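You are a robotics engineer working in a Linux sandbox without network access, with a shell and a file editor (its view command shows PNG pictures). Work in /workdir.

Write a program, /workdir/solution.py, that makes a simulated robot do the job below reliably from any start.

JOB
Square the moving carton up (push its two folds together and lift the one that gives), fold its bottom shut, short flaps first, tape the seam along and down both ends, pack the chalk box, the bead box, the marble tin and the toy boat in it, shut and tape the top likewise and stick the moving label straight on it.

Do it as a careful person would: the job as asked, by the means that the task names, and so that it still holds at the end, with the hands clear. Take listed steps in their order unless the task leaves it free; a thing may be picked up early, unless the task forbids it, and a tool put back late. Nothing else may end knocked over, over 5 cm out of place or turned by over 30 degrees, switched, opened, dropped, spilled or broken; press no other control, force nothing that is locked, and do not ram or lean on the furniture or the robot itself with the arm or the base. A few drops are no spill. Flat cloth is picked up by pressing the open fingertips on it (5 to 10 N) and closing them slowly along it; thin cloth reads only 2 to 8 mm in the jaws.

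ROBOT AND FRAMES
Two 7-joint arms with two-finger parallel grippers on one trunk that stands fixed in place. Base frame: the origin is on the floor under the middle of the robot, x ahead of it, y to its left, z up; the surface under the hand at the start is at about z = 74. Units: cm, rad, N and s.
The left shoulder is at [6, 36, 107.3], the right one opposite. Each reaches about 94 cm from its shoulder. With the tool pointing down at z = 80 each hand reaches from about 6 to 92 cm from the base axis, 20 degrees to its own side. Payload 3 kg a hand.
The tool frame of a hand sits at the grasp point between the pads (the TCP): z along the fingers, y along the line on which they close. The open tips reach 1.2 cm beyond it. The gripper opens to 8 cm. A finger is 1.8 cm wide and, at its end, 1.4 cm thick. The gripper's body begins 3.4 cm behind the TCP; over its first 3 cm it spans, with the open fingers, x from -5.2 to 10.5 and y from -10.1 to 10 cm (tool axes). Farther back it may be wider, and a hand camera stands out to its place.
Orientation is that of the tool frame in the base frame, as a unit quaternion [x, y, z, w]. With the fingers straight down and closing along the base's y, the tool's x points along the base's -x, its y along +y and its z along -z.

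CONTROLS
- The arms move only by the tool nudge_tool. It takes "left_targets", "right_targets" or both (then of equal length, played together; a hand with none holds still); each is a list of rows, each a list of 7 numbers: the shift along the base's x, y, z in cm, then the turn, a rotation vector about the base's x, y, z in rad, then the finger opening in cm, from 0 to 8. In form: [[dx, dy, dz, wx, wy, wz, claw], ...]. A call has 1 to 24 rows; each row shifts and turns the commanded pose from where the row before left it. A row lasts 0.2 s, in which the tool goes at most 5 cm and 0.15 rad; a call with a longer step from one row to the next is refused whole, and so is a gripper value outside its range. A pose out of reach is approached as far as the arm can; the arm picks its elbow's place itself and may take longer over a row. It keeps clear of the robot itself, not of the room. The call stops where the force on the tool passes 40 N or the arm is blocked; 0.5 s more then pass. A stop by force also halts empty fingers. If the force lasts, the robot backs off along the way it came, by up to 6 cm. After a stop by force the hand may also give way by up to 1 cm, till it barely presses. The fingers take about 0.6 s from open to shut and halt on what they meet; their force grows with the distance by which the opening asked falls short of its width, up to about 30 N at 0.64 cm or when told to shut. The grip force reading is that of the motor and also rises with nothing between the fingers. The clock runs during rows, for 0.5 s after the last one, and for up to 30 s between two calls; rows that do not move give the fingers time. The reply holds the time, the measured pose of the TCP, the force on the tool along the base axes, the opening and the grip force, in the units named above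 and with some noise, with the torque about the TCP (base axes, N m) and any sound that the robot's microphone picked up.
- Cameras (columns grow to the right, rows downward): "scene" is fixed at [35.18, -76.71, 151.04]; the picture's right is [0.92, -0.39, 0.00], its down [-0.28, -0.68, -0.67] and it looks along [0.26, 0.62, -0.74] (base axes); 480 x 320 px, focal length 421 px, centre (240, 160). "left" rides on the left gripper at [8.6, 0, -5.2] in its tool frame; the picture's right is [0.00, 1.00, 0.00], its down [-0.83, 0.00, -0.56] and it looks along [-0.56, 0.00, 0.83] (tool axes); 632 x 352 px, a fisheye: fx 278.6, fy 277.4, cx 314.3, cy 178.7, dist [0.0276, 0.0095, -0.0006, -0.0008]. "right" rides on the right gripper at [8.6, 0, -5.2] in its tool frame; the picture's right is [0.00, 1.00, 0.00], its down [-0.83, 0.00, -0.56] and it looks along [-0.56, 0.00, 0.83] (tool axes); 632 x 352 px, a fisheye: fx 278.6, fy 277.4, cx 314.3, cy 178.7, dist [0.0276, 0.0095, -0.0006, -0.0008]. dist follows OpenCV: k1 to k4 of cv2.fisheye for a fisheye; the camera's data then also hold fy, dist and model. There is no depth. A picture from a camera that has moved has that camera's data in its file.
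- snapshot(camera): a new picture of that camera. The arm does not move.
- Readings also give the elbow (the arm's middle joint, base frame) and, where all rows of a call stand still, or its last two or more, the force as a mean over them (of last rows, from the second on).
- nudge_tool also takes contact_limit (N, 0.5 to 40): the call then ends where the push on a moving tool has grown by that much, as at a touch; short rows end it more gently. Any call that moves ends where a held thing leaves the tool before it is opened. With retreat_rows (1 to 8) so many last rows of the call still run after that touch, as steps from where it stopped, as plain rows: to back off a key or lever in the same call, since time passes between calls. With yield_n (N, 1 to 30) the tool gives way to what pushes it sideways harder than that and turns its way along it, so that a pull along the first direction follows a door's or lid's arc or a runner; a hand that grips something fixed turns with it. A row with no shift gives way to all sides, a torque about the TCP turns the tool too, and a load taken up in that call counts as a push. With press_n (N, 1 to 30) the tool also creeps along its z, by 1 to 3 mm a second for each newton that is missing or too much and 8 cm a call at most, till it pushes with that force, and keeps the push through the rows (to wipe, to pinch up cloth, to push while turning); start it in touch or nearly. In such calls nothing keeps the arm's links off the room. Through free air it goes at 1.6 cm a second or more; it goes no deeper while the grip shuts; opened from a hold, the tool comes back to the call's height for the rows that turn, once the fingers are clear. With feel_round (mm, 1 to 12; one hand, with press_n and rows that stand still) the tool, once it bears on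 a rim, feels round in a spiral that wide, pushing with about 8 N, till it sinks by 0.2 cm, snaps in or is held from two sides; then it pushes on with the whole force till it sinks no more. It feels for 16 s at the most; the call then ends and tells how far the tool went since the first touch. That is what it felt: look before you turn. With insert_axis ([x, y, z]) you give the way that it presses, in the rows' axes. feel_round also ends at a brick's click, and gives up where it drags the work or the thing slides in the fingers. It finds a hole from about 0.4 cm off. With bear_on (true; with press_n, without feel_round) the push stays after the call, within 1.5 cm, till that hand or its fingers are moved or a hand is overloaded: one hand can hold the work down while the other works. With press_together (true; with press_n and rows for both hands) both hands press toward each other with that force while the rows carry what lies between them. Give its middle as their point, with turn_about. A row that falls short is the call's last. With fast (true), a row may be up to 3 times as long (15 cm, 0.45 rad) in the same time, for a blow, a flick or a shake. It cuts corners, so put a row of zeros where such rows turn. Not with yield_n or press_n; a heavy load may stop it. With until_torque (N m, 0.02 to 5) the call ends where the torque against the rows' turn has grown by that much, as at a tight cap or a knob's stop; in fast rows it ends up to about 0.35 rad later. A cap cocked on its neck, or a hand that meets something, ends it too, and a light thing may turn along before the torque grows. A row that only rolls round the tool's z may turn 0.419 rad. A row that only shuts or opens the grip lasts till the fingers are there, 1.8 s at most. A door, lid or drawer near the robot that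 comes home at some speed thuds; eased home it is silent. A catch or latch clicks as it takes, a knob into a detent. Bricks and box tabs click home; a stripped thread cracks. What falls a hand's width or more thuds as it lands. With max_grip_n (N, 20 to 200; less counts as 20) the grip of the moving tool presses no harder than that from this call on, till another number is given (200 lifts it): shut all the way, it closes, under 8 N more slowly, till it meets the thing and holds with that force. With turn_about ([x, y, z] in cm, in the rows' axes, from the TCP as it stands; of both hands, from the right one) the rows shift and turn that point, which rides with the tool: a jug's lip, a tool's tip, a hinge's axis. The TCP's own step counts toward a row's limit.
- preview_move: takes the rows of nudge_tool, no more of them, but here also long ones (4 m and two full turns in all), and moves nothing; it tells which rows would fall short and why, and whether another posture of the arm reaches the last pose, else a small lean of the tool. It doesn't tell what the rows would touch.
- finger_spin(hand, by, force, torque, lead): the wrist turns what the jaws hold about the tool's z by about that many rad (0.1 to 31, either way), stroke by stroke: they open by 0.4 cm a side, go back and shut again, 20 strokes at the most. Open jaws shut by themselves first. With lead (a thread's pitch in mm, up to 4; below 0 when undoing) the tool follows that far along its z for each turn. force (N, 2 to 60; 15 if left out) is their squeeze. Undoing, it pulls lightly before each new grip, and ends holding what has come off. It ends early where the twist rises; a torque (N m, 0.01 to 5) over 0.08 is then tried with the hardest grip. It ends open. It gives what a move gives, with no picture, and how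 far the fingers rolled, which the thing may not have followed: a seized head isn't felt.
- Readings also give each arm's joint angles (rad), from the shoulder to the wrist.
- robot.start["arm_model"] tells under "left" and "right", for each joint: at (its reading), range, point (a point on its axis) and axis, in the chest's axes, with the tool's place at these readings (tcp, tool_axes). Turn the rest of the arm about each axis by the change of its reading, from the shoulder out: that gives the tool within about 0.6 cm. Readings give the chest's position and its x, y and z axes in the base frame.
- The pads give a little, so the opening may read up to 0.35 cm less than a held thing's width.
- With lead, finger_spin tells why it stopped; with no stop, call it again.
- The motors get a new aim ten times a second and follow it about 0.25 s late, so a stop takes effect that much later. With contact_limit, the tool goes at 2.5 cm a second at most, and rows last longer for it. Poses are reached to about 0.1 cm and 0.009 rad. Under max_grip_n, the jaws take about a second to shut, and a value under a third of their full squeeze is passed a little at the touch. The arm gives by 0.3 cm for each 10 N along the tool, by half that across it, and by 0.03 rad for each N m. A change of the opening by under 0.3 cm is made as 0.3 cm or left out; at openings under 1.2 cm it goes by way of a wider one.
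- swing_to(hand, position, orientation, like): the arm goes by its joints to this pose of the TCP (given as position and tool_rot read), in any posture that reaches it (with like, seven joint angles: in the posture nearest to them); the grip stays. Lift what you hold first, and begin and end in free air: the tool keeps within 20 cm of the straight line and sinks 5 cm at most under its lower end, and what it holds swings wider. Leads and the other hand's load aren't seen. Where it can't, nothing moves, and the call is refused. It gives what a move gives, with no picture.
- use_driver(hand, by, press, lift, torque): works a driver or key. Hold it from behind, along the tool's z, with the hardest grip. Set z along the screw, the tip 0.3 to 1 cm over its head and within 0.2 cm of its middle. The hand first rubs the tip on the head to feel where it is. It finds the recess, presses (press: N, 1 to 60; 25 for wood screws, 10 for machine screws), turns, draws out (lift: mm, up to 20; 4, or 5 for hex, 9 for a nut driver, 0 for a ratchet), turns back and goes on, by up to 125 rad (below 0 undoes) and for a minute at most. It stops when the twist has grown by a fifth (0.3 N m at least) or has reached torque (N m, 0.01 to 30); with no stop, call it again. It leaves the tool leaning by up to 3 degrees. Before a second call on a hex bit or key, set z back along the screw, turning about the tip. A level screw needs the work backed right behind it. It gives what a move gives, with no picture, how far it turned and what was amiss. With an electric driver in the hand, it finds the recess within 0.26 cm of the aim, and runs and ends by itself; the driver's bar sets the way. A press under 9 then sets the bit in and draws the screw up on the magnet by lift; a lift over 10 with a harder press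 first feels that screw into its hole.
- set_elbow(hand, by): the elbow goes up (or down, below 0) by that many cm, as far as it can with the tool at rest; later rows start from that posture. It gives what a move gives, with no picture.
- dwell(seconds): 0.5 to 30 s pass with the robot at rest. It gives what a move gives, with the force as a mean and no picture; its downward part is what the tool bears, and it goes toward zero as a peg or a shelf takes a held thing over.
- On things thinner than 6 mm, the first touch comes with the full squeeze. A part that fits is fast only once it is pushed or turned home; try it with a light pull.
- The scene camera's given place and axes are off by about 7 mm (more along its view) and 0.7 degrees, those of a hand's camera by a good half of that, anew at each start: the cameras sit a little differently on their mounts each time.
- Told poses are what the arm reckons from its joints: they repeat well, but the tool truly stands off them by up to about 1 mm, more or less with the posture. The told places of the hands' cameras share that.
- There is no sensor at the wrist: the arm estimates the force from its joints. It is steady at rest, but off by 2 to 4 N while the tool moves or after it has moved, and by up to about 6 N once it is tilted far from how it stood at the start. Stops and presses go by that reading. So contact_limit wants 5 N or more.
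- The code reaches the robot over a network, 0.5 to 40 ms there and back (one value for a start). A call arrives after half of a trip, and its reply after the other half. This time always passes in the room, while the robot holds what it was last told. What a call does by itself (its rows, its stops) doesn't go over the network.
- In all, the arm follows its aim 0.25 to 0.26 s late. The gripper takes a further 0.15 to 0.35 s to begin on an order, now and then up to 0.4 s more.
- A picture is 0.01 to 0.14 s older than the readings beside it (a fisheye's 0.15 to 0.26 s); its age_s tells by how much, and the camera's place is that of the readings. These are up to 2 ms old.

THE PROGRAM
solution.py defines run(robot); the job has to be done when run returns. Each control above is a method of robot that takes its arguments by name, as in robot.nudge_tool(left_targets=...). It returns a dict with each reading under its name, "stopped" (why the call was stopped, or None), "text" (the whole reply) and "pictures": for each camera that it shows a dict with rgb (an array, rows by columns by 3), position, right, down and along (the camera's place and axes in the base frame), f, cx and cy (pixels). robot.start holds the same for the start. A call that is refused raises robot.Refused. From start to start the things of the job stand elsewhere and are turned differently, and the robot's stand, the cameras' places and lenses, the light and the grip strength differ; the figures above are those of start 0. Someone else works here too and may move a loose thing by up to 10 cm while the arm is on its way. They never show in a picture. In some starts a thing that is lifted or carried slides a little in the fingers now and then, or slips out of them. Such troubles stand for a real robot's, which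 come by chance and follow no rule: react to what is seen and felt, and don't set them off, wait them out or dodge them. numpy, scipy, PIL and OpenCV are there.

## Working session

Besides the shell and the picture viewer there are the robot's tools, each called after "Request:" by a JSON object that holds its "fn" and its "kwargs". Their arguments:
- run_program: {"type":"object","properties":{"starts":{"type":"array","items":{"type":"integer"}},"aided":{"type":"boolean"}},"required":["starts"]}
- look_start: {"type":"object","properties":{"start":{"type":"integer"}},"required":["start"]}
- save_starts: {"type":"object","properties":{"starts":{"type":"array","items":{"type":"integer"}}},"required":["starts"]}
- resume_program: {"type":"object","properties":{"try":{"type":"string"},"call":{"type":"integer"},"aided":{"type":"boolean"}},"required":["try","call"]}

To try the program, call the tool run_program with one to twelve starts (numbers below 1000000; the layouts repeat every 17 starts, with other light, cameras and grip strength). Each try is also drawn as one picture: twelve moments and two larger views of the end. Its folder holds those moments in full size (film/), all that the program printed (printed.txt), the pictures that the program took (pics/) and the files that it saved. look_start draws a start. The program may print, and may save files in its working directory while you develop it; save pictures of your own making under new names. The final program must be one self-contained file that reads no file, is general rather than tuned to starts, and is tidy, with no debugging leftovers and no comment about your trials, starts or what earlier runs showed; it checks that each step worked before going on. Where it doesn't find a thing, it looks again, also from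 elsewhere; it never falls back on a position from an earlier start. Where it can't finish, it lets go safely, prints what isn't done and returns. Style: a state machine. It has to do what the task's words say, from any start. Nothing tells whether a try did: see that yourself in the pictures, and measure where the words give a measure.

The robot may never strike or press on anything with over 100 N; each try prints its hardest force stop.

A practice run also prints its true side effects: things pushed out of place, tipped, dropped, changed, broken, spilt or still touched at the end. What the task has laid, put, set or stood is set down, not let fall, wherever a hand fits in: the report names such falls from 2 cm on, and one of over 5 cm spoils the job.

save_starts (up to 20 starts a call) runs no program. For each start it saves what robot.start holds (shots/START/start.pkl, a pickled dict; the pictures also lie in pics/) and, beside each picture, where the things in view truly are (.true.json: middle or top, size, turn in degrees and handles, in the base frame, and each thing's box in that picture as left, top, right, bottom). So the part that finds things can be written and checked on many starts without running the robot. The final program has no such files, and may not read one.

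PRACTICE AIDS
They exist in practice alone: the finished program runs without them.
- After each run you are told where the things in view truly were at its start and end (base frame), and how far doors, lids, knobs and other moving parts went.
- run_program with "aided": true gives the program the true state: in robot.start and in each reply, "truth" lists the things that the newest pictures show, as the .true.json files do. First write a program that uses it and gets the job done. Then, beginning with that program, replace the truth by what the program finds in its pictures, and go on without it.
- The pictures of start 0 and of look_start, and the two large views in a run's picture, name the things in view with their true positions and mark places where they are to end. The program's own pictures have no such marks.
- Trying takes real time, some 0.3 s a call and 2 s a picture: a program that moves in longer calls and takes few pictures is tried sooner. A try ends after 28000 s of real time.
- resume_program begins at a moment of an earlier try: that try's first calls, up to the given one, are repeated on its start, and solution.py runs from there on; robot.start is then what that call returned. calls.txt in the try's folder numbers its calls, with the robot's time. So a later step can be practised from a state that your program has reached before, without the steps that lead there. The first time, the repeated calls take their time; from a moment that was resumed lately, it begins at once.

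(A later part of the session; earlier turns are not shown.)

```bash
cd /workdir && cat dev/fin.py && cat dev/verify.py && grep -n "def \|^class " src/p_job.py
```

```text
"""helpers for the pictures of final-build runs"""
exec(open('/workdir/dev/lib.py').read())
M=Rotation.from_matrix(np.array([[0,1,0],[-.83,0,-.56],[-.56,0,.83]]).T).as_matrix()
def pic(f):
    p=json.load(open(f[:-4]+'.json')); p['rgb']=cv2.imread(f)[...,::-1].copy(); return p
def hand(p,o=8):
    A=Rotation.from_matrix(np.column_stack([p[k] for k in('right','down','along')])).as_matrix()@M.T
    return np.array(p['position'])-A@vec(8.6,0,-5.2),A,o
def pics(d): return [f for f in sorted(glob.glob(d+'/pics/*.png'),key=num) if num(f)>0]
"""verify.py RUN : for final-build runs; the taped bottom (m1) and the finished top (m2), unrolled"""
exec(open('/workdir/dev/lib.py').read())
M=Rotation.from_matrix(np.array([[0,1,0],[-.83,0,-.56],[-.56,0,.83]]).T).as_matrix()
def pic(f):
    p=json.load(open(f[:-4]+'.json')); p['rgb']=cv2.imread(f)[...,::-1].copy(); return p
def hand(p):
    A=Rotation.from_matrix(np.column_stack([p[k] for k in('right','down','along')])).as_matrix()@M.T
    return np.array(p['position'])-A@vec(8.6,0,-5.2),A,8
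def pair(fs,i,C):
    l,r=pic(fs[i]),pic(fs[i+1]); out=[View(C[LEFT],l,hand(l),hand(r)),View(C[RIGHT],r,hand(r),hand(l))]
    out[0].raw,out[1].raw=l['rgb'],r['rgb']; return out,hand(l)[0],hand(r)[0]
def unrolled(fs,i,C,up,name):
    (L,R),l,r=pair(fs,i,C); rim=RIM[up]+CARD
    f=Eyes.locate('carton',partial(standing_carton,up),'card',[L,R],[(*((l+r)/2)[:2],bearing(l-r),90,90,90,90,90)],(3,3,10,10,15,15,15,15),0.3); B=f.place; res=12
    patch=lambda v,P:v.sample(v.raw,v.project(P))
    b=np.arange(8.5,-8.5,-1/res)[:,None,None]; z=np.arange(-7,0,1/res)[None,:,None]; a=np.arange(-11.35,11.35,1/res)[None,:,None]
    row=[patch(R,B(-11.35,0,rim)+b*B.b+z*UP),patch(R,B(0,0,rim)+b*B.b+a[:,:a.shape[1]//2]*B.a),patch(L,B(0,0,rim)+b*B.b+a[:,a.shape[1]//2:]*B.a),patch(L,B(11.35,0,rim)+b*B.b+z[:,::-1]*UP)]
    im=np.concatenate(row,1).astype(np.float32); im=np.clip(im*150/np.median(im[...,0]),0,255).astype(np.uint8); cv2.putText(im,name,(2,14),0,.5,(255,0,0),2); return im
bot,top,toys=[],[],[]
for d in sorted(glob.glob('runs/%s_start*'%sys.argv[1])):
    fs=[f for f in sorted(glob.glob(d+'/pics/*.png'),key=num) if num(f)>0]; calls=[l.split()[-1] for l in open(d+'/calls.txt')]; C=cams(); pair(fs,0,C); name=d.split('start')[1]
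    pairs=[i for i in range(len(fs)-1) if 'left' in fs[i] and num(fs[i+1])==num(fs[i])+1 and 'right' in fs[i+1]]
    try:
        n=calls[:calls.index('set_elbow')].count('snapshot')
        bot.append(unrolled(fs,[i for i in pairs if i<n][-2],C,True,name))
        top.append(unrolled(fs,pairs[-1],C,False,name))
        k=max(i for i in range(len(fs)-3) if 'left' in fs[i] and i>n and i+1 in pairs and i+3 in pairs and i+5 in pairs and i-1 not in pairs)
        im=pic(fs[k])['rgb'][20:300,130:500].copy(); cv2.putText(im,name,(2,14),0,.5,(255,0,0),2); toys.append(im)
    except Exception as e: print(name,repr(e))
show(bot,3,.8); os.rename('tmp/m.png','tmp/m1.png'); show(top,3,.8); os.rename('tmp/m.png','tmp/m2.png'); show(toys,4,.7); os.rename('tmp/m.png','tmp/m3.png')
5:def touching(point, axes, edge, opening=0.0):
10:def folding(crease, outward, angle, reach, lean=0.0):
25:def spreading(crease, outward, angle, reach, lean):
31:def clamping(stage, squeeze, lift=0.0):
44:def together(stages):
76:class Job:
79:    def __init__(self, robot):
91:    def step(self, state):
104:    def done(self, part):
109:    def draw_back(self, hands):
121:    def rim(self):
125:    def over_box(self, hand):
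129:    def see_box(self, hands, choices=(), shears=(), leeway=1.5):
136:    def confirm_box(self, hands):
141:    def over_flat(place, height, spread=11):
145:    def survey(self):
154:    def place_flat(self):
174:    def check_flat(self):
188:    def open_up(self):
197:        def poses(angle, squeeze, lower=0.0, share=0.0):
208:        def play(stages, **options):
211:        def check(least):
236:    def pinches(self, hand):
239:    def pinch(self, hands):
244:    def stand_up(self):
252:        def holding(point, pitch, yaw=0.0, back=0.0, opening=0):
272:    def find_carton(self):
279:    def square(self):
284:        def pinching(hand, box, shear, bend=0.0, opening=0):
290:        def both(stages):
311:    def check_open(self):
327:    def crease(self, flap, along=0.0, height=0.0):
333:    def fold_short(self):
336:        def at(angle, out=0.0, up=0.0):
353:    def clamp(self, height, roll):
367:    def carry(self, place, height, roll=180):
373:    def put_back(self):
379:    def set_down(self):
389:    def straddling(self, height, aside=0.0):
394:    def fold_long(self):
400:        def at(hand, angle):
404:        def beside(hand, height):
407:        def holding(height):
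424:    def hold_shut(self):
437:    def take_gun(self):
442:        def grip(place, height=0.0):
467:    def rolling(self, a, z, tilt):
473:    def seam_postures(self):
483:    def aim_gun(self):
491:    def tape(self):
498:        def roll(stages, step=2.0):
501:        def pressing(b, height):
528:    def return_gun(self):
531:        def above(height):
550:    def check_seam(self):
565:    def turn_over(self):
574:    def spread(self):
579:        def at(angle, height=0.0):
594:    def in_slot(self, toy, height=0.0):
598:    def holds(self, toy):
601:    def take_toy(self):
609:        def over(height, way):
615:        def plan(way):
634:    def pack_toy(self):
649:    def check_toy(self):
660:    def nipping(self, place, a, z, pitch, opening=0.0):
664:    def take_label(self):
689:    def dabbing(self, spot, a, height, lean=0.0, opening=3.6):
693:    def stick_label(self):
699:        def laying(slope, height=0.0, back=0.0, opening=0):
722:    def press_label(self):
733:    def check_label(self):
742:    def give_up(self):
```

View /workdir/runs/095_start1037/film.png

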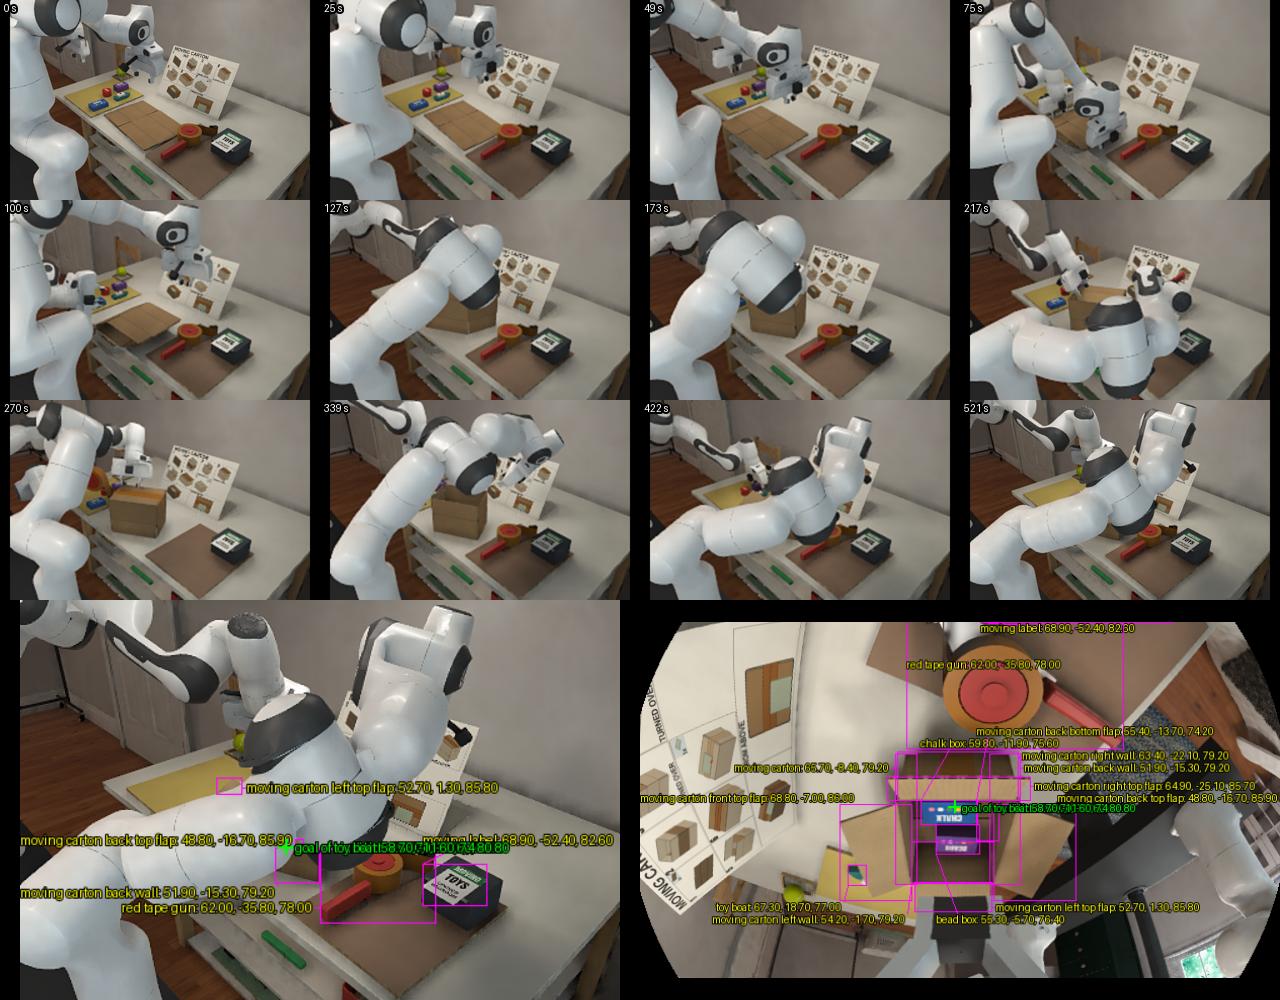

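```bash
cd /workdir && cat src/c_arms.py
```

```text
# ---------------------------------------------------------------- moving the arms

class Arms:
    """Keeps the commanded poses and the newest readings, and turns lists of poses into rows."""

    def __init__(self, robot):
        self.robot = robot
        self.readings = dict(robot.start)
        self.load = self.lost = None        # the hand that carries something, and where something last slipped out
        self.aim = {hand: self.pose(hand) for hand in HANDS}
        self.claw = {hand: float(np.clip(self.opening(hand), 0, 8)) for hand in HANDS}

    def call(self, name, **arguments):
        reply = getattr(self.robot, name)(**arguments)
        self.readings.update(reply)
        if "left the tool" in str(reply.get("stopped")):
            self.aim = {hand: self.pose(hand) for hand in HANDS}
            self.load, self.lost = None, self.load and self.aim[self.load][0]
            raise Trouble("what was held has slipped out")
        return reply

    def pose(self, hand):
        return (np.array(self.readings[hand + "_position"], float),
                Rotation.from_quat(self.readings[hand + "_tool_rot"]).as_matrix())

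    def force(self, hand):
        return np.array(self.readings[hand + "_force"], float)

    def opening(self, hand):
        return float(self.readings[hand + "_opening"])

    def joints(self, hand):
        return np.array(self.readings[hand + "_joint angles"], float)

    def rows(self, ways, step, angle):
        """Rows for ways, each a list of (position, orientation[, opening]); their n-th poses are reached together."""
        out = {hand: [] for hand in ways}
        at = {hand: (*self.aim[hand], self.claw[hand]) for hand in ways}
        for i in range(max(map(len, ways.values()))):
            goal = {hand: (*way[i], at[hand][2])[:3] if i < len(way) else at[hand] for hand, way in ways.items()}
            legs = {hand: leg(at[hand], goal[hand]) for hand in ways}
            n = max(pieces(by, step, angle) for by in legs.values())
            for hand, by in legs.items():
                out[hand] += [[*map(float, by / n), float(goal[hand][2])]] * n
            at = goal
        return out

    def move(self, ways, step=4.8, angle=0.145, hold=0, strict=True, **options):
        """Plays the ways. Returns whether they ran to their end; if strict, anything else is trouble."""
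        rows = self.rows(ways, step, angle)
        rows = {hand: r + [[0.0] * 6 + r[-1][6:]] * hold for hand, r in rows.items()}
        for first in range(0, len(next(iter(rows.values()))), 24):
            part = {hand: r[first:first + 24] for hand, r in rows.items()}
            reply = self.call("nudge_tool", **{hand + "_targets": r for hand, r in part.items()}, **options)
            short = bool(reply["stopped"]) or "out of reach" in reply["text"]
            for hand, r in part.items():
                self.claw[hand] = r[-1][6]
                self.aim[hand] = self.pose(hand) if short else reduce(advanced, r, self.aim[hand])
            if short:
                if strict:
                    raise Trouble("a move ended early (%s)" % (reply["stopped"] or "out of reach"))
                return False
        return True

    def grip(self, openings, **options):
        return self.move({hand: [(*self.aim[hand], c)] for hand, c in openings.items()}, **options)

    def swing(self, hand, pose, like):
        """Goes to a pose by the joints. Returns False if the arm finds no way there."""
        try:
            reply = self.call("swing_to", hand=hand, position=list(map(float, pose[0])), like=list(map(float, like)),
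                              orientation=list(map(float, Rotation.from_matrix(pose[1]).as_quat())))
        except self.robot.Refused:
            return False
        self.aim[hand] = self.pose(hand)
        if reply["stopped"]:
            raise Trouble("the %s arm was stopped on its way" % hand)
        return True

    def route(self, hand, goal, floor, load=None):
        """Swings to a posture, by way of another one where that keeps the arm over the floor and off the other."""
        other = body_points(OTHER[hand], self.joints(OTHER[hand]))

        def cost(now, vias, wary):
            share = np.linspace(0, 1, 12)[:, None, None]
            points = body_points(hand, np.concatenate([now + share * (vias - now), vias + share * (goal - vias)]), load)
            apart = np.linalg.norm(points[..., None, :] - other, axis=-1).min(-1)
            room = np.stack([points[..., 2] - floor, apart - 16 - wary,
                             np.hypot(points[..., 0], points[..., 1]) - 22 - 2 * wary], -1)
            lack = np.maximum(0, np.minimum(0, np.minimum(room[0], room[-1])) - room).max((0, 2, 3))
            travel = np.linalg.norm(np.diff(points[:, :, 0], axis=0), axis=-1).sum(0)
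            return 4 * lack + np.linalg.norm(vias - now, axis=1) + np.linalg.norm(goal - vias, axis=1) + 0.03 * travel

        for attempt in range(6):
            now, dice = self.joints(hand), np.random.default_rng(attempt)
            via = middle = (now + goal) / 2
            for spread in (1.5, 0.8, 0.4):
                vias = via + dice.normal(size=(400, 7)) * np.linspace(0.1 * attempt, spread, 400)[:, None]
                vias = np.clip(vias, JOINT_LOW + 0.1, JOINT_HIGH - 0.1)
                via = vias[np.argmin(cost(now, vias, attempt))]
            direct = not attempt and np.ptp(cost(now, np.array([via, middle]), 0)) < 0.7
            way = stops(now, goal) if direct else stops(now, via) + stops(via, goal)
            if all(self.swing(hand, mirrored(hand, forward(q)[:2]), q) for q in way):
                return
            eased = np.clip(self.joints(hand), JOINT_LOW + 0.3, JOINT_HIGH - 0.3)
            self.move({hand: [(self.aim[hand][0] + UP, mirrored(hand, forward(eased)[:2])[1])]}, strict=False)
        raise Trouble("the %s arm finds no way" % hand)

    def reaches(self, hand, poses):
        """Whether the joints let the arm follow some poses from here when it picks its elbow's place itself."""
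        poses = [self.aim[hand], *(poses[round(i)] for i in np.linspace(0, len(poses) - 1, min(len(poses), 24)))]
        rows = [[*map(float, leg(first, second)), self.claw[hand]] for first, second in zip(poses, poses[1:])]
        try:
            text = self.call("preview_move", **{hand + "_targets": rows})["text"]
        except self.robot.Refused:
            return True
        return "at its end" not in text and "stretched" not in text

    def openings(self, hand, poses):
        """A few unlike postures from which to follow some poses, the best first. None stands for a plain move."""
        now, choices = self.joints(hand), postures(hand, poses[0])
        if not len(choices):
            raise Trouble("a place is out of the %s arm's reach" % hand)
        room, found = follow(hand, choices, poses)[0], []
        if follow(hand, now[None], [self.aim[hand], *poses])[0][0] >= min(0.15, room.max() - 0.05):
            found = [None] * self.reaches(hand, poses)
        score = np.minimum(room, 0.4) - 0.03 * np.abs(choices - now).sum(1)
        for i in np.argsort(-score):
            unlike = all(q is None or np.linalg.norm(q - choices[i]) > 0.9 for q in found)
            if unlike and room[i] > min(0.05, room.max() - 0.1):
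                found.append(choices[i])
        return found[:3]

    def enter(self, plans, floor=98.0, load=None):
        """Takes each hand through free air to the first of its poses, in a posture that can follow the others."""
        def plainly(hands):
            if self.move({hand: plans[hand][:1] for hand in hands}, strict=False):
                return True
            if self.readings["stopped"]:
                raise Trouble("something is in the way of the arms")
            return False

        def parted(poses):
            room = max(0, 40 - np.linalg.norm(poses[LEFT][0] - poses[RIGHT][0])) / 2
            return {hand: raised(poses[hand], room * vec(0, SIDE[hand], 0.2)) for hand in HANDS}

        # Early stops leave the reckoned aim a little off the robot's own, which shows in free air.
        for hand in plans:
            self.aim[hand] = advanced(self.aim[hand], leg(self.aim[hand], self.pose(hand)) / 2)
        goals = {hand: self.openings(hand, poses) for hand, poses in plans.items()}
        if all(found[0] is None for found in goals.values()) and plainly(plans):
            return
        firsts = {hand: poses[:1] for hand, poses in plans.items()}
        if len(plans) > 1 and not self.load:
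            self.move({hand: [pose] for hand, pose in parted(self.aim).items()}, strict=False)
            plans = {hand: [pose, *plans[hand]] for hand, pose in parted({h: plans[h][0] for h in HANDS}).items()}
        for hand, poses in plans.items():
            for goal in self.openings(hand, poses):
                if goal is not None:
                    self.route(hand, goal, floor, load)
                if plainly([hand]) and (goal is None or len(poses) == 1 or self.reaches(hand, poses[1:])):
                    break
            if np.linalg.norm(self.pose(hand)[0] - poses[0][0]) > 1:
                raise Trouble("the %s arm does not get to its place" % hand)
        self.move(firsts)

    def glide(self, hand, poses, last):
        """Swings through poses while the posture changes evenly into the one given for the last of them."""
        first = self.joints(hand)
        for i, pose in enumerate(poses, 1):
            choices = postures(hand, pose, 400)
            apart = np.linalg.norm(choices - first - (last - first) * i / len(poses), axis=1)
            if not len(choices) or not self.swing(hand, pose, choices[np.argmin(apart)]):
                self.move({hand: [pose]}, step=2, angle=0.08)

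    def feel(self, hand, direction, force, most, free=None):
        """Goes on in short steps till the hand presses with a force, or something gives. Returns how far it went.

        The list free holds, and gathers, readings of the force without a touch.
        """
        free, gone, push = free or [self.force(hand)], 0.0, 0.0
        while gone < most:
            before, push = push, (np.median(free, 0) - self.force(hand)) @ direction
            if push > force or 0.75 * force < push < before + 0.3:
                break
            if push < force / 2:
                free.append(self.force(hand))
            self.move({hand: [raised(self.aim[hand], 0.25 * direction)]}, hold=2, strict=False)
            gone += 0.25
        return gone

    def picture(self, camera):
        return self.call("snapshot", camera=camera)["pictures"][camera]
```

```bash
cd /workdir && sed -n 1,150p src/p_job.py; echo ......; sed -n 560,780p src/p_job.py
```

```text
# ---------------------------------------------------------------- the job

def touching(point, axes, edge, opening=0.0):
    """The pose that brings a point of the hand, given in the tool's axes, to a place."""
    return point - axes @ edge, axes, opening


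def folding(crease, outward, angle, reach, lean=0.0):
    """Shut fingers against the outside of a flap that is folded inward by an angle from upright.

    Their inner edge is at a reach from the crease. It must not slide toward the flap's end, which drags the carton.
    """
    along, face = UP * cos(angle) - outward * sin(angle), outward * cos(angle) + UP * sin(angle)
    if angle + lean < 0:
        reach, edge = 7.4, vec(-0.9, 0, reach - 6.2)
    elif angle + lean < 90:
        edge = vec(-0.9, 0, 1.2)
    else:
        reach, edge = reach - 1.8, vec(0.9, 0, 1.2)
    return touching(crease + reach * along + CARD * face, leaning(outward, lean), edge)


def spreading(crease, outward, angle, reach, lean):
    """Shut fingers against the inside of a flap that is bent outward by an angle from upright."""
    return touching(crease + reach * (UP * cos(angle) + outward * sin(angle)), leaning(outward, lean),
                    vec(0.9 if angle - lean < 90 else -0.9, 0, 1.2))


def clamping(stage, squeeze, lift=0.0):
    """Both hands' open fingertips against the carton's end walls.

    A stage holds the carton's x, y and heading, the fingers' height and how far the carton is rolled about its length.
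    """
    x, y, yaw, height, roll = stage
    rolled, pitch = turn(UP, yaw) @ turn(X, roll), np.interp(roll, [30, 150], [44, -45])
    corner = 0.9 * np.sign(pitch)
    return {hand: touching(vec(x, y, TABLE + height + lift) + rolled @ vec(side * (11 + CARD - squeeze), 0, corner),
                           rolled @ tool(vec(-side * cos(pitch), 0, -sin(pitch)), -UP), vec(-corner, 0, 1.2), 8)
            for hand, side in SIDE.items()}


def together(stages):
    return {hand: [stage[hand] for stage in stages] for hand in HANDS}


SQUARING, BOTTOM, PACKING = "squaring the carton up", "shutting and taping the bottom", "packing the "
TOP, LABELLING = "shutting and taping the top", "sticking the label on"

# After trouble in a state: the hands that draw back, and the state to go on with. Any other state is tried again.
RECOVERY = {state: way for states, way in (
    (("place_flat", "open_up"), (HANDS, "check_flat")),
    (("check_flat",), (HANDS, "survey")),
    (("stand_up", "square"), (HANDS, "find_carton")),
    (("fold_short", "put_back", "set_down", "fold_long", "hold_shut", "check_seam", "spread"), (HANDS, "check_open")),
    (("take_gun", "aim_gun", "tape", "return_gun"), ([RIGHT], "take_gun")),
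    (("turn_over",), (HANDS, "check_seam")),
    (("take_toy", "pack_toy"), ([LEFT], "check_toy")),
    (("stick_label",), (HANDS, "take_label"))) for state in states}
MOST_VISITS = 10                                        # a visit that ends in trouble counts twice
FLAPS = ((7.5, 90), (11, 180), (7.5, 270), (11, 0))     # how far from the middle each flap's crease is, and which way
SHUT, FOLDED = (90,) * 4, (42, 57)                      # long and short flaps spring back this far
CLAMPED = {True: 12.5, False: 7.4}                      # the fingers' height on a carton that is bottom up or not

# The way of the gun's roller: along the seam, the height over it, and the handle's tilt. The first wall is met at a
# steep tilt, which keeps the hand's body over the label feeder.
TAB = 4.35
BEFORE_WALL = [(-17, 7, -45), (-17, -TAB, -45), (-13.5, -TAB, -45)]
UP_WALL = [(-2.5, -50), (0, -56), (2, -60)]
OVER_EDGE = [(-12 + 2.2 * share, 2, -60 + 65 * share) for share in np.linspace(0.2, 1, 5)]
ALONG_SEAM = [(-6, 7), (-1, 10), (5, 15), (11, 22)]
ROUND_EDGE = [(12, 1.2, 30), (13, 1, 45), (13.4, -1.3, 77)]


class Job:
    """Each state is a method that does one step, checks it and returns the name of the next state."""

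    def __init__(self, robot):
        self.arms = Arms(robot)
        self.eyes = Eyes(self.arms)
        self.visits, self.toys, self.bottom_up, self.taped = Counter(), list(TOYS), True, False
        self.fold = self.box = self.work = None         # the lying carton, the standing one, and where that belongs
        self.shear, self.flaps = 0, np.zeros(4)         # the angle between its walls, and those of its upper flaps
        self.stage, self.squeeze = None, 0              # how it is clamped between the hands
        self.holding_down = None                        # where the left hand holds its flaps shut
        self.gun = self.toy_place = None                # where the tape gun and the last toy were taken from
        self.held = None                                # the gun's or the label's pose in the right hand
        self.todo = [SQUARING, BOTTOM, *(PACKING + toy.name for toy in TOYS), TOP, LABELLING]

    def step(self, state):
        self.visits[state] += 1
        if self.visits[state] > MOST_VISITS:
            return "give_up"
        try:
            return getattr(self, state)()
        except (Trouble, ValueError, self.arms.robot.Refused) as trouble:
            print("In %s: %s" % (state, trouble))
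        self.visits[state] += 1
        hands, again = RECOVERY.get(state, (HANDS, state))
        self.draw_back(hands)
        return again

    def done(self, part):
        if part in self.todo:
            self.todo.remove(part)
            self.visits.clear()

    def draw_back(self, hands):
        """Lifts hands clear of the carton. They keep what they carry, and let go of anything else."""
        arms = self.arms
        with suppress(Trouble):
            for hand in hands:
                if hand != arms.load and arms.claw[hand] == 0 and arms.opening(hand) > 0.15:
                    arms.grip({hand: min(8, arms.opening(hand) + 3)}, strict=False)
            back = {hand: withdrawn(arms.aim[hand], 0 if hand == arms.load else 5) for hand in hands}
            arms.move({hand: [pose, raised(pose, max(0, TABLE + RIM[True] + 13 - pose[0][2]) * UP)]
                       for hand, pose in back.items()}, step=2, strict=False)

    @property
    def rim(self):
        """Height of the creases that are uppermost."""
        return RIM[self.bottom_up]

    def over_box(self, hand):
        end = SIDE[hand] * self.box.a
        return self.box(0, 0, RIM[True] + 16) + 12 * end, leaning(end, 8), 8

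    def see_box(self, hands, choices=(), shears=(), leeway=1.5):
        """Measures the standing carton from above. Returns whether it is where it was."""
        self.arms.enter({hand: [self.over_box(hand)] for hand in hands})
        before, guesses = self.box, [(*self.box.values, shear, *self.flaps) for shear in (self.shear, *shears)]
        self.box, self.shear, self.flaps = self.eyes.box(hands, self.bottom_up, guesses, choices)
        return self.box.near(before, leeway, 4 * leeway)

    def confirm_box(self, hands):
        self.eyes.confirm("carton", hands, partial(standing_carton, self.bottom_up), "card",
                          (*self.box.values, self.shear, *self.flaps), (2, 5, 5, 5, 5))

    @staticmethod
    def over_flat(place, height, spread=11):
        """Both hands on a line through the flat carton's middle, the fingertips at a height."""
        return {hand: (place(-SIDE[hand] * spread, 0, height + 1.2), leaning(-place.a), 2) for hand in HANDS}

    def survey(self):
        arms, farther = self.arms, self.visits["survey"] // 2 * vec(-3, 0, 3)
        arms.enter({hand: [(vec(48, 22 * SIDE[hand], 116) + farther, leaning(-X, -12))] for hand in HANDS})
        flat = self.eyes.survey()
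        turned = self.over_flat(Place(flat.x - 3, flat.y, -90), 30, 17)
        arms.enter({hand: [raised(turned[hand], farther)] for hand in HANDS})
......
            if self.visits["tape"] < 3:
                return "hold_shut"
            self.visits.clear()
        return "turn_over" if self.bottom_up else "take_label"

    def turn_over(self):
        """Rolls the carton over in the air."""
        aloft = Place(self.work.x + 6, self.work.y, 90)
        self.clamp(10.6, 0)
        for stage in ((self.box, 15.6, 0), (aloft, 21, 0), (aloft, 21, 180)):
            self.carry(*stage)
        self.bottom_up, self.flaps, self.taped = False, np.zeros(4), False
        return "set_down"

    def spread(self):
        """Bends two opposite flaps outward, so that the hand fits in; going together, they keep the carton still."""
        arms, long = self.arms, max(self.flaps[::2]) > -40
        flap = {LEFT: 2, RIGHT: 0} if long else {LEFT: 3, RIGHT: 1}

        def at(angle, height=0.0):
            return {hand: spreading(*self.crease(flap[hand], 7 * long, height), angle,
                                    np.interp(angle, [0, 90, 130], [5.6, 5, 4.2]), np.interp(angle, [0, 90], [22, 10]))
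                    for hand in HANDS}

        first, last = -18 - np.clip(max(self.flaps[list(flap.values())]), 0, 40), 76 if self.bottom_up else 125
        bend, leave = [at(angle) for angle in steps(first, last, 9)], [at(last - 35), at(last - 70), at(last - 85, 9)]
        arms.enter(together([at(first, 9), *bend, *leave]))
        arms.move(together([at(first, 4)]), step=3)
        self.confirm_box(HANDS)
        arms.move(together(bend), step=1.3, hold=1)
        arms.move(together(leave), step=2.5)
        self.flaps[list(flap.values())] = -24 if self.bottom_up else -65
        return "check_open"

    def in_slot(self, toy, height=0.0):
        a, b, z, roll, lean = toy.slot
        return self.box(a, b, z + height), turn(self.box.b, -roll) @ leaning(-self.box.b, -lean)

    def holds(self, toy):
        return abs(self.arms.opening(LEFT) + 0.15 - toy.size[1]) < 0.5

    def take_toy(self):
        arms, eyes, toy = self.arms, self.eyes, self.toys[0]
        around = eyes.boards["yellow"] if arms.lost is None or self.visits["take_toy"] > 4 else Place(*arms.lost[:2], 0)
        arms.enter({RIGHT: [(self.box(-27, 0, 27), leaning(-self.box.a, 12), 0)],
                    LEFT: [(around(0, 0, 32) - 2 * Y, leaning(Y, -26), 8)]})
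        place = eyes.toy(toy, around, 30)
        away = (place() - SHOULDER * MIRROR[LEFT]) * (1, 1, 0)

        def over(height, way):
            """For a toy that lies far off, the fingers slant outward, which adds to the reach."""
            slant = np.clip(np.linalg.norm(away) - 73, 0, 12) * unit(away) @ way.b
            return (way(0, 0, eyes.floor(way) + toy.grip + height + 3 * abs(sin(slant))),
                    turn(way.a, slant) @ leaning(way.a, -toy.slot[4]), min(8, toy.size[1] + 2))

        def plan(way):
            return [over(12, way), over(0, way), over(19, way), self.in_slot(toy, 17), self.in_slot(toy)]

        oblong = toy.size[0] > toy.size[1]
        ways = [Place(place.x, place.y, yaw) for yaw in ((place.yaw, place.yaw + 180) if oblong else (45, 90, 135))]
        way = max(ways, key=lambda way: min(0.4, best_ease(LEFT, plan(way))) - abs(wrap(way.yaw - 45)) / 1000)
        arms.enter({LEFT: plan(way)}, 88)
        place = eyes.toy(toy, place, 16)
        way = place.facing(way.yaw, 180 if oblong else 1)
        arms.move({LEFT: [over(9, way), over(4.5, way)]}, step=3)
        arms.move({LEFT: [over(0, way)]}, step=0.5, contact_limit=12)
        eyes.confirm_toy(toy, place)
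        arms.grip({LEFT: 0}, hold=2)
        if not self.holds(toy):
            raise Trouble("the %s is not between the fingers" % toy.name)
        arms.load, arms.lost, self.toy_place = LEFT, None, over(0, way)[:2]
        arms.move({LEFT: [raised(self.toy_place, height * UP) for height in (2, 19)]}, step=3)
        return "pack_toy"

    def pack_toy(self):
        arms, toy = self.arms, self.toys[0]
        arms.enter({LEFT: [self.in_slot(toy, 17), self.in_slot(toy)]}, 90)
        self.box, self.shear, self.flaps = self.eyes.box(HANDS, False, [(*self.box.values, self.shear, *self.flaps)])
        arms.move({LEFT: [self.in_slot(toy, 12), self.in_slot(toy, 8)]}, step=2.5)
        self.confirm_box([RIGHT])
        if arms.move({LEFT: [self.in_slot(toy, 2)]}, step=0.5, strict=False, contact_limit=10):
            arms.move({LEFT: [self.in_slot(toy)]}, step=0.15, strict=False, contact_limit=6)
        if self.box.local(arms.pose(LEFT)[0])[2] > self.rim - 2:
            raise Trouble("the %s does not go into the carton" % toy.name)
        arms.load = None
        arms.grip({LEFT: toy.size[1] + 0.7}, hold=2)
        arms.move({LEFT: [self.in_slot(toy, 4), self.in_slot(toy, 17)]}, step=2)
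        return "check_toy"

    def check_toy(self):
        arms, toy = self.arms, self.toys[0]
        if arms.load and self.holds(toy):
            return "pack_toy"
        arms.load = None
        arms.enter({LEFT: [(self.box(0, 0, 21), leaning(-self.box.b, -22), 8)]})
        if self.eyes.packed(toy, self.box):
            self.done(PACKING + self.toys.pop(0).name)
            arms.lost = None
        return "take_toy" if self.toys else "check_open"

    def nipping(self, place, a, z, pitch, opening=0.0):
        """The right hand's pose with one finger over and one under the label, their tips at a place."""
        return (*compose((place(a, 0, z), turn(UP, place.yaw) @ turn(Y, pitch)), inverse(self.held)), opening)

    def take_label(self):
        """Nips the end that stands out from the feeder, and peels the label off.

        The lower finger bends that end up to the pads' slope while they close, so that it does not wedge between them.
        """
        arms, brown, self.held = self.arms, self.eyes.boards["brown"], inverse(LABEL_GRIP)
        if arms.load:
            return "stick_label"
        guess = Place(brown.x + 7, brown.y - 8, 0)
        arms.enter({RIGHT: [(guess(-8, 0, FEEDER + 9), leaning(X, -35), 4)]})
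        label = self.eyes.label(RIGHT, guess, FEEDER)
        near = [self.nipping(label, a, FEEDER + z, 46, 4) for a, z in ((-10.9, 7), (-7.9, 0.8), (-3.2, 0.1))]
        peel = [self.nipping(label, NIP + 0.45 * s, FEEDER + 0.8 + 0.83 * s, 46 + s) for s in (2, 6, 11, 16)]
        arms.enter({RIGHT: near + peel}, TABLE + FEEDER + 4)
        arms.move({RIGHT: near[1:2]}, step=1.5)
        self.eyes.confirm("label", [RIGHT], partial(level, LABEL, FEEDER), "label", label.values)
        arms.move({RIGHT: near[2:]}, step=1.5, hold=1)
        for a, z, opening in ((-3.5, 0.2, 2.4), (-3.3, 1.3, 1.4), (-3.2, 1.6, 0)):
            arms.move({RIGHT: [self.nipping(label, a, FEEDER + z, 46, opening)]}, hold=2)
        if arms.opening(RIGHT) > 0.3:
            raise Trouble("the label does not lie flat between the fingers")
        arms.load = RIGHT
        arms.move({RIGHT: peel + [raised(peel[-1], 6 * UP)]}, step=0.6)
        return "stick_label"

    def dabbing(self, spot, a, height, lean=0.0, opening=3.6):
        edge = vec(0.9 * (lean > 0), 0, 1.2)
        return touching(spot(a, 0, self.rim + CARD + height), leaning(spot.a, lean), edge, opening)

    def stick_label(self):
        """Lays the free end on a long flap; the left hand holds it there while the right one slides out."""
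        arms, top = self.arms, self.rim + CARD
        self.see_box([LEFT])
        spot = self.box.moved(b=3.4)

        def laying(slope, height=0.0, back=0.0, opening=0):
            length = np.interp(slope, [10, 50], [9.45, 9.55])
            return self.nipping(spot, 5.7 - length * cos(slope) - back, top + length * sin(slope) + height,
                                np.interp(slope, [10, 50], [47, 41]), opening)

        arms.enter({LEFT: [self.dabbing(spot, 12, 11, 20), self.dabbing(spot, 4, 0, 33)],
                    RIGHT: [laying(50, 9), laying(50), laying(11), laying(11, 8, 8)]}, TABLE + top + 14)
        arms.move({RIGHT: [laying(50, 3)]}, step=3, hold=3)
        try:
            self.held = self.eyes.label_in_hand()
        except Trouble:
            arms.load = arms.load if self.visits["stick_label"] < 3 else None
            raise
        self.confirm_box([LEFT])
        arms.move({RIGHT: [laying(50, 1.5), *map(laying, steps(50, 12, 8))]}, step=0.6)
        arms.move({LEFT: [self.dabbing(spot, 6, 3, 33), self.dabbing(spot, 4, 1, 33)]}, step=2)
        arms.move({LEFT: [self.dabbing(spot, 4, -0.3, 33)]}, step=0.25, hold=2)
        arms.load = None
        arms.grip({RIGHT: 1.3}, hold=2)
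        arms.move({RIGHT: [laying(12, 0, 3.5, 1.3), laying(12, 2, 5.5, 1.3)]}, step=0.4, strict=False)
        arms.move({RIGHT: [laying(12, 14, 12, 1.3)], LEFT: [self.dabbing(spot, 4, 3, 33)]}, step=2, strict=False)
        return "press_label"

    def press_label(self):
        self.see_box(HANDS)
        arms, spot = self.arms, self.box.moved(b=3.4)
        arms.enter({LEFT: [self.dabbing(spot, a, height) for a, height in ((4.7, 12), (4.7, 0), (-4.7, 0))],
                    RIGHT: [raised(self.over_box(RIGHT), -14 * spot.a)]})
        arms.move({LEFT: [self.dabbing(spot, 4.7, 2)]})
        for a in np.linspace(4.7, -4.7, 7):
            arms.move({LEFT: [self.dabbing(spot, a, height) for height in (1, 0.6, 0.3, 0, -0.3, -0.3, -0.3, -0.3, 1)]})
        arms.move({LEFT: [self.dabbing(spot, -4, 8)]})
        return "check_label"

    def check_label(self):
        if not self.see_box(HANDS):
            return "press_label"
        if not self.eyes.label(LEFT, self.box, self.rim + CARD).near(self.box.moved(b=3.4), 3, 7):
            print("The label does not lie straight on the top")
            return "give_up"
        self.done(LABELLING)
        return "give_up" if self.todo else None

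    def give_up(self):
        """Sets down what is carried, lifts the hands clear and tells what is left."""
        arms = self.arms
        with suppress(Trouble, arms.robot.Refused):
            if arms.load == RIGHT and arms.opening(RIGHT) > 1:
                self.return_gun()
            elif arms.load == LEFT:
                arms.enter({LEFT: [raised(self.toy_place, 19 * UP), self.toy_place]})
                arms.move({LEFT: [self.toy_place]}, step=0.5, strict=False, contact_limit=8)
                arms.load = None
        self.draw_back(HANDS)
        print("Not done: " + ", ".join(self.todo))
        return None
```

```bash
cd /workdir && cat src/e_eyes.py
```

```text
# ---------------------------------------------------------------- finding things

class Eyes:
    def __init__(self, arms):
        self.arms = arms
        self.cameras = {hand: Camera() for hand in HANDS}
        self.first, self.newest, self.boards, self.lying_pitch = [], [], {}, 0

    def look(self, hands=HANDS):
        at = {hand: (*self.arms.pose(hand), self.arms.opening(hand)) for hand in HANDS}
        self.newest = [View(self.cameras[hand], self.arms.picture(hand), at[hand], at[OTHER[hand]]) for hand in hands]
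        return self.newest

    def seek(self, hands, find):
        """Finds something in new pictures. Where it does not show, the hands look again from other places."""
        home = {hand: self.arms.aim[hand] for hand in hands}
        for shift in ((-4, 3, 4), (4, -3, 9), (-6, -5, 14), None):
            try:
                return find(self.look(hands))
            except Trouble:
                if shift is None:
                    raise
                self.arms.move({hand: [raised(home[hand], shift)] for hand in hands}, strict=False)

    def layout(self, views):
        """Fits of the flat carton and of the boards on either side of it."""
        fits = []
        for shape, colour, size, side in ((flat_carton, "card", (37, 25), 0), (board, "yellow", (35, 30), 1),
                                          (board, "brown", (35, 30), -1)):
            area = (fits[0].place(0, 0, 1) + vec(3, 37 * side, 0), 36) if side else (vec(65, 0, TABLE + 1), 72)
            place, filled = find_patch(views, colour, size, *area, 0.6)
            if filled < 0.15:
                raise Trouble("nothing %s is in view" % colour)
            ways = [Fit(shape, colour, views, place.moved(yaw=yaw).values, (9, 9, 30), 1) for yaw in (0, 90)]
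            fits.append(max(ways, key=lambda fit: settle([fit], (10, 6)).agreement))
        return fits

    @staticmethod
    def by_slots(flat, views):
        """The flat carton's place, headed away from the fold that is nearer to its upper slots."""
        def darkness(place):
            points = np.array([[place(a - 3.5, side * b, 1) for a in np.arange(-2, 2.1, 0.2)]
                               for side in (-1, 1) for b in np.arange(6, 12, 0.5)])
            light = np.concatenate([view.sample(view.tint[..., 2], at)[view.sample(view.free, at).min(1) > 0.9]
                                    for view, at in ((view, view.project(points)) for view in views)])
            return np.mean(np.median(light, 1) - light.min(1)) if len(light) else 0.15

        return max((flat, flat.moved(yaw=180)), key=darkness).facing(-90, 360)

    def survey(self):
        self.first = self.look()
        return self.layout(self.first)[0].place

    def calibrate(self):
        """Looks a second time with the hands turned, which shows how the cameras sit on their mounts."""
        views = self.first + self.look()
        fits = self.layout(views)
        settle(fits, (6, 4, 4), list(self.cameras.values()))
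        flat, yellow, brown = (fit.place for fit in fits)
        if min(fit.agreement for fit in fits) < 0.5 or fits[0].agreement < 0.7:
            raise Trouble("the views of the table disagree")
        if abs(yellow.x - brown.x) > 14 or min(yellow.y - flat.y, flat.y - brown.y) < 24:
            raise Trouble("the boards are not seen beside the carton")
        self.boards = {"yellow": yellow, "brown": brown}
        return self.by_slots(flat, views)

    def front(self):
        return self.boards["brown"].x - 17.5

    def lane(self):
        """The free stretch of y between the near halves of the boards."""
        rim = [(17.5 * a, 15 * b) for s in np.linspace(-1, 1, 40) for t in (-1, 1) for a, b in ((s, t), (t, s))]
        brown, yellow = (np.array([self.boards[name](*p) for p in rim]) for name in ("brown", "yellow"))
        return brown[brown[:, 0] < self.front() + 18, 1].max(), yellow[yellow[:, 0] < self.front() + 18, 1].min()

    @staticmethod
    def locate(what, shape, colour, views, guesses, spread, enough=0.6, choices=()):
        """Fits a shape where it is expected or, failing that, round there. Its last values may have choices."""
        fits = []
        for reach, swing in ((0, 0), (3, 10), (12, 40)):
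            for values in guesses:
                fit = Fit(shape, colour, views, values, spread)
                fits.append(settle([fit.search(reach, swing) if reach else fit]))
                for which, some in enumerate(choices, len(values) - len(choices)):
                    fit.sweep(which, some)
                if choices:
                    settle([fit])
            best = max(fits, key=lambda fit: fit.agreement)
            if best.agreement > enough + 0.1:
                break
        if best.agreement < enough:
            raise Trouble("the %s is not where it should be" % what)
        return best

    def confirm(self, what, hands, shape, colour, values, spread=()):
        """A last look before the touch, in case someone has moved the thing."""
        fit = settle([Fit(shape, colour, self.look(hands), values, (1, 1, 3, *spread), 0.4)])
        if fit.agreement < 0.25 or np.hypot(*(fit.values - values)[:2]) > 1.3:
            raise Trouble("the %s is no longer where it was" % what)

    @staticmethod
    def either_way(what, shape, colour, views, patch, offset, enough):
        """Fits a small level shape whose origin lies an offset ahead of a patch, which may be headed either way."""
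        fits = [Fit(shape, colour, views, way.moved(a=offset).values, (3, 3, 15), 0.4)
                for way in (patch, patch.moved(yaw=180))]
        best = max((settle([fit.search(1.6, 15)]) for fit in fits), key=lambda fit: fit.support)
        if best.agreement < enough:
            raise Trouble("the %s is not in view" % what)
        return best

    def lying(self, hands, fold):
        """The place of the lying carton's left fold, and how far it is open."""
        def find(views):
            fit = self.locate("carton", lying_carton, "card", views, [(*fold.values, shear) for shear in (2, 20, 46)],
                              (5, 5, 15, 5))
            if len(hands) > 1:
                self.boards["yellow"] = self.locate("toys' board", board, "yellow", views,
                                                    [self.boards["yellow"].values], (3, 3, 5), 0.4).place
            return fit.place, fit.values[3]

        return self.seek(hands, find)

    def box(self, hands, bottom_up, guesses, choices=()):
        """The place of the standing carton, the angle between its walls and the angles of its upper flaps."""
        fit = self.seek(hands, lambda views: self.locate("carton", partial(standing_carton, bottom_up), "card", views,
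                                                         guesses, (3, 3, 10, 10, *[15] * 4), 0.55, choices))
        return fit.place, fit.values[3], fit.values[4:]

    def untaped(self, box, top):
        """The parts of the shut carton where the colour over the seam does not stand out from the card beside it."""
        def taped(point):
            def stands_out(view):
                pixels = view.project(point + np.outer((-4, 4, -0.9, 0.9), box.b))
                tints = view.sample(view.tint, pixels) * vec(2, 1, 0.5)
                return view.sample(view.free, pixels).min() * np.linalg.norm(tints[2:] - tints[:2], axis=1).min() > 0.07

            return any(stands_out(view) for view, side in zip(self.newest, SIDE.values())
                       if side * box.local(point)[0] > -11)

        parts = {"seam": [box(a, 0, top) for a in steps(-10, 10, 1)]}
        parts.update({hand + " end": [box(side * (11 + CARD), 0, top - z) for z in steps(1.4, 3.6, 0.2)]
                      for hand, side in SIDE.items()})
        return [name for name, points in parts.items() if np.mean([taped(point) for point in points]) < 0.7]

    def floor(self, place):
        """The height of what a thing at a place lies on."""
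        return BOARD * any((np.abs(board.local(place())[:2]) < (18, 15.5)).all() for board in self.boards.values())

    def gun_height(self, place):
        return self.floor(place.moved(a=6)) + GUN_HEIGHT

    def gun(self, around, reach):
        def find(views):
            handle, _ = find_patch(views, "red", (13, 2.6), around(0, 0, BOARD + GUN_HEIGHT + 1), reach, 0.4)
            on_board = partial(level, GUN, BOARD + GUN_HEIGHT)
            gun = self.either_way("tape gun", on_board, "red", views, handle, 3.9, 0.6).place
            return self.locate("tape gun", partial(level, GUN, self.gun_height(gun)), "red", views, [gun.values],
                               (3, 3, 15), 0.4).place

        return self.seek([RIGHT], find)

    def gun_in_hand(self, lying=False):
        """The gun's pose in the right hand's axes: it can slide along the pads and turn between them.

        The turn that shows while it is still lying on its board is the camera's own error.
        """
        def held(along, up, pitch):
            return compose(inverse(GUN_GRIP), (vec(along, 0, up), turn(Y, pitch)))

        hand, views = self.arms.pose(RIGHT), self.look([RIGHT])
        fits = [Fit(lambda *slip: posed(HUB, compose(hand, held(*slip))), "red", views, (0, 0, pitch),
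                    (2, 0.25, 10), 0.25) for pitch in (0, -14, 14)]
        fit = max(fits, key=lambda fit: settle([fit], (40, 20, 8, 4)).agreement - abs(fit.prior[2]) / 200)
        if fit.agreement < 0.25:
            raise Trouble("the tape gun is not seen in the hand")
        along, up, pitch = fit.values
        if lying:
            self.lying_pitch = pitch
        return held(along, up, pitch - self.lying_pitch if abs(pitch - self.lying_pitch) > 1.8 else 0)

    def toy(self, toy, around, reach):
        def find(views):
            patch, _ = find_patch(views, toy.colour, toy.size, around(0, 0, BOARD + toy.grip), reach, 0.3, False)
            return self.either_way(toy.name, partial(level, toy.slabs, self.floor(patch)), toy.colour, views, patch, 0,
                                   0.5).place

        return self.seek([LEFT], find)

    def confirm_toy(self, toy, place):
        """From near by, the toy's walls mirror the board, so the area of its colour tells more than its outline."""
        view, = self.look([LEFT])
        pixels = grid(vec(*view.centre, 0), 200, 170, 4)[..., :2].reshape(-1, 2)
        inside = covered(view, level(toy.slabs, self.floor(place), *place.values), pixels)
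        free = view.sample(view.free, pixels)
        if (view.sample(view.like(toy.colour), pixels) * free) @ (2 * inside - 1) < 0.35 * free @ inside:
            raise Trouble("the %s is no longer where it was" % toy.name)

    def packed(self, toy, box):
        """Whether the toy shows inside the carton."""
        place, filled = find_patch(self.look([LEFT]), toy.colour, (3, 2.5), box(0, 0, 4), 14, 0.4, False)
        return filled > 0.4 and (np.abs(box.local(place())[:2]) < (11, 7.5)).all()

    def label(self, hand, around, height):
        """The place of the label that lies flat at a height."""
        def find(views):
            band, _ = find_patch(views, "green", (2.8, 7.6), around(0, 0, height), 20, 0.3, False)
            return self.either_way("label", partial(level, LABEL, height), "label", views, band, -4.3, 0.55).place

        return self.seek([hand], find)

    def label_in_hand(self):
        """The label's pose in the right hand's axes."""
        def held(along, aside, twist):
            return compose(inverse(LABEL_GRIP), (vec(along, aside, 0), turn(UP, twist)))

        hand = self.arms.pose(RIGHT)
        fit = Fit(lambda *slip: posed(posed(BAND, (0 * X, turn(Y, slip[3]))), compose(hand, held(*slip[:3]))), "green",
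                  self.look([LEFT]), (0, 0, 0, 9), (1, 2, 15, 4), 0.25)
        if settle([fit], (40, 20, 8, 4)).agreement < 0.5:
            raise Trouble("the label is not seen in the hand")
        return held(*fit.values[:3])
```

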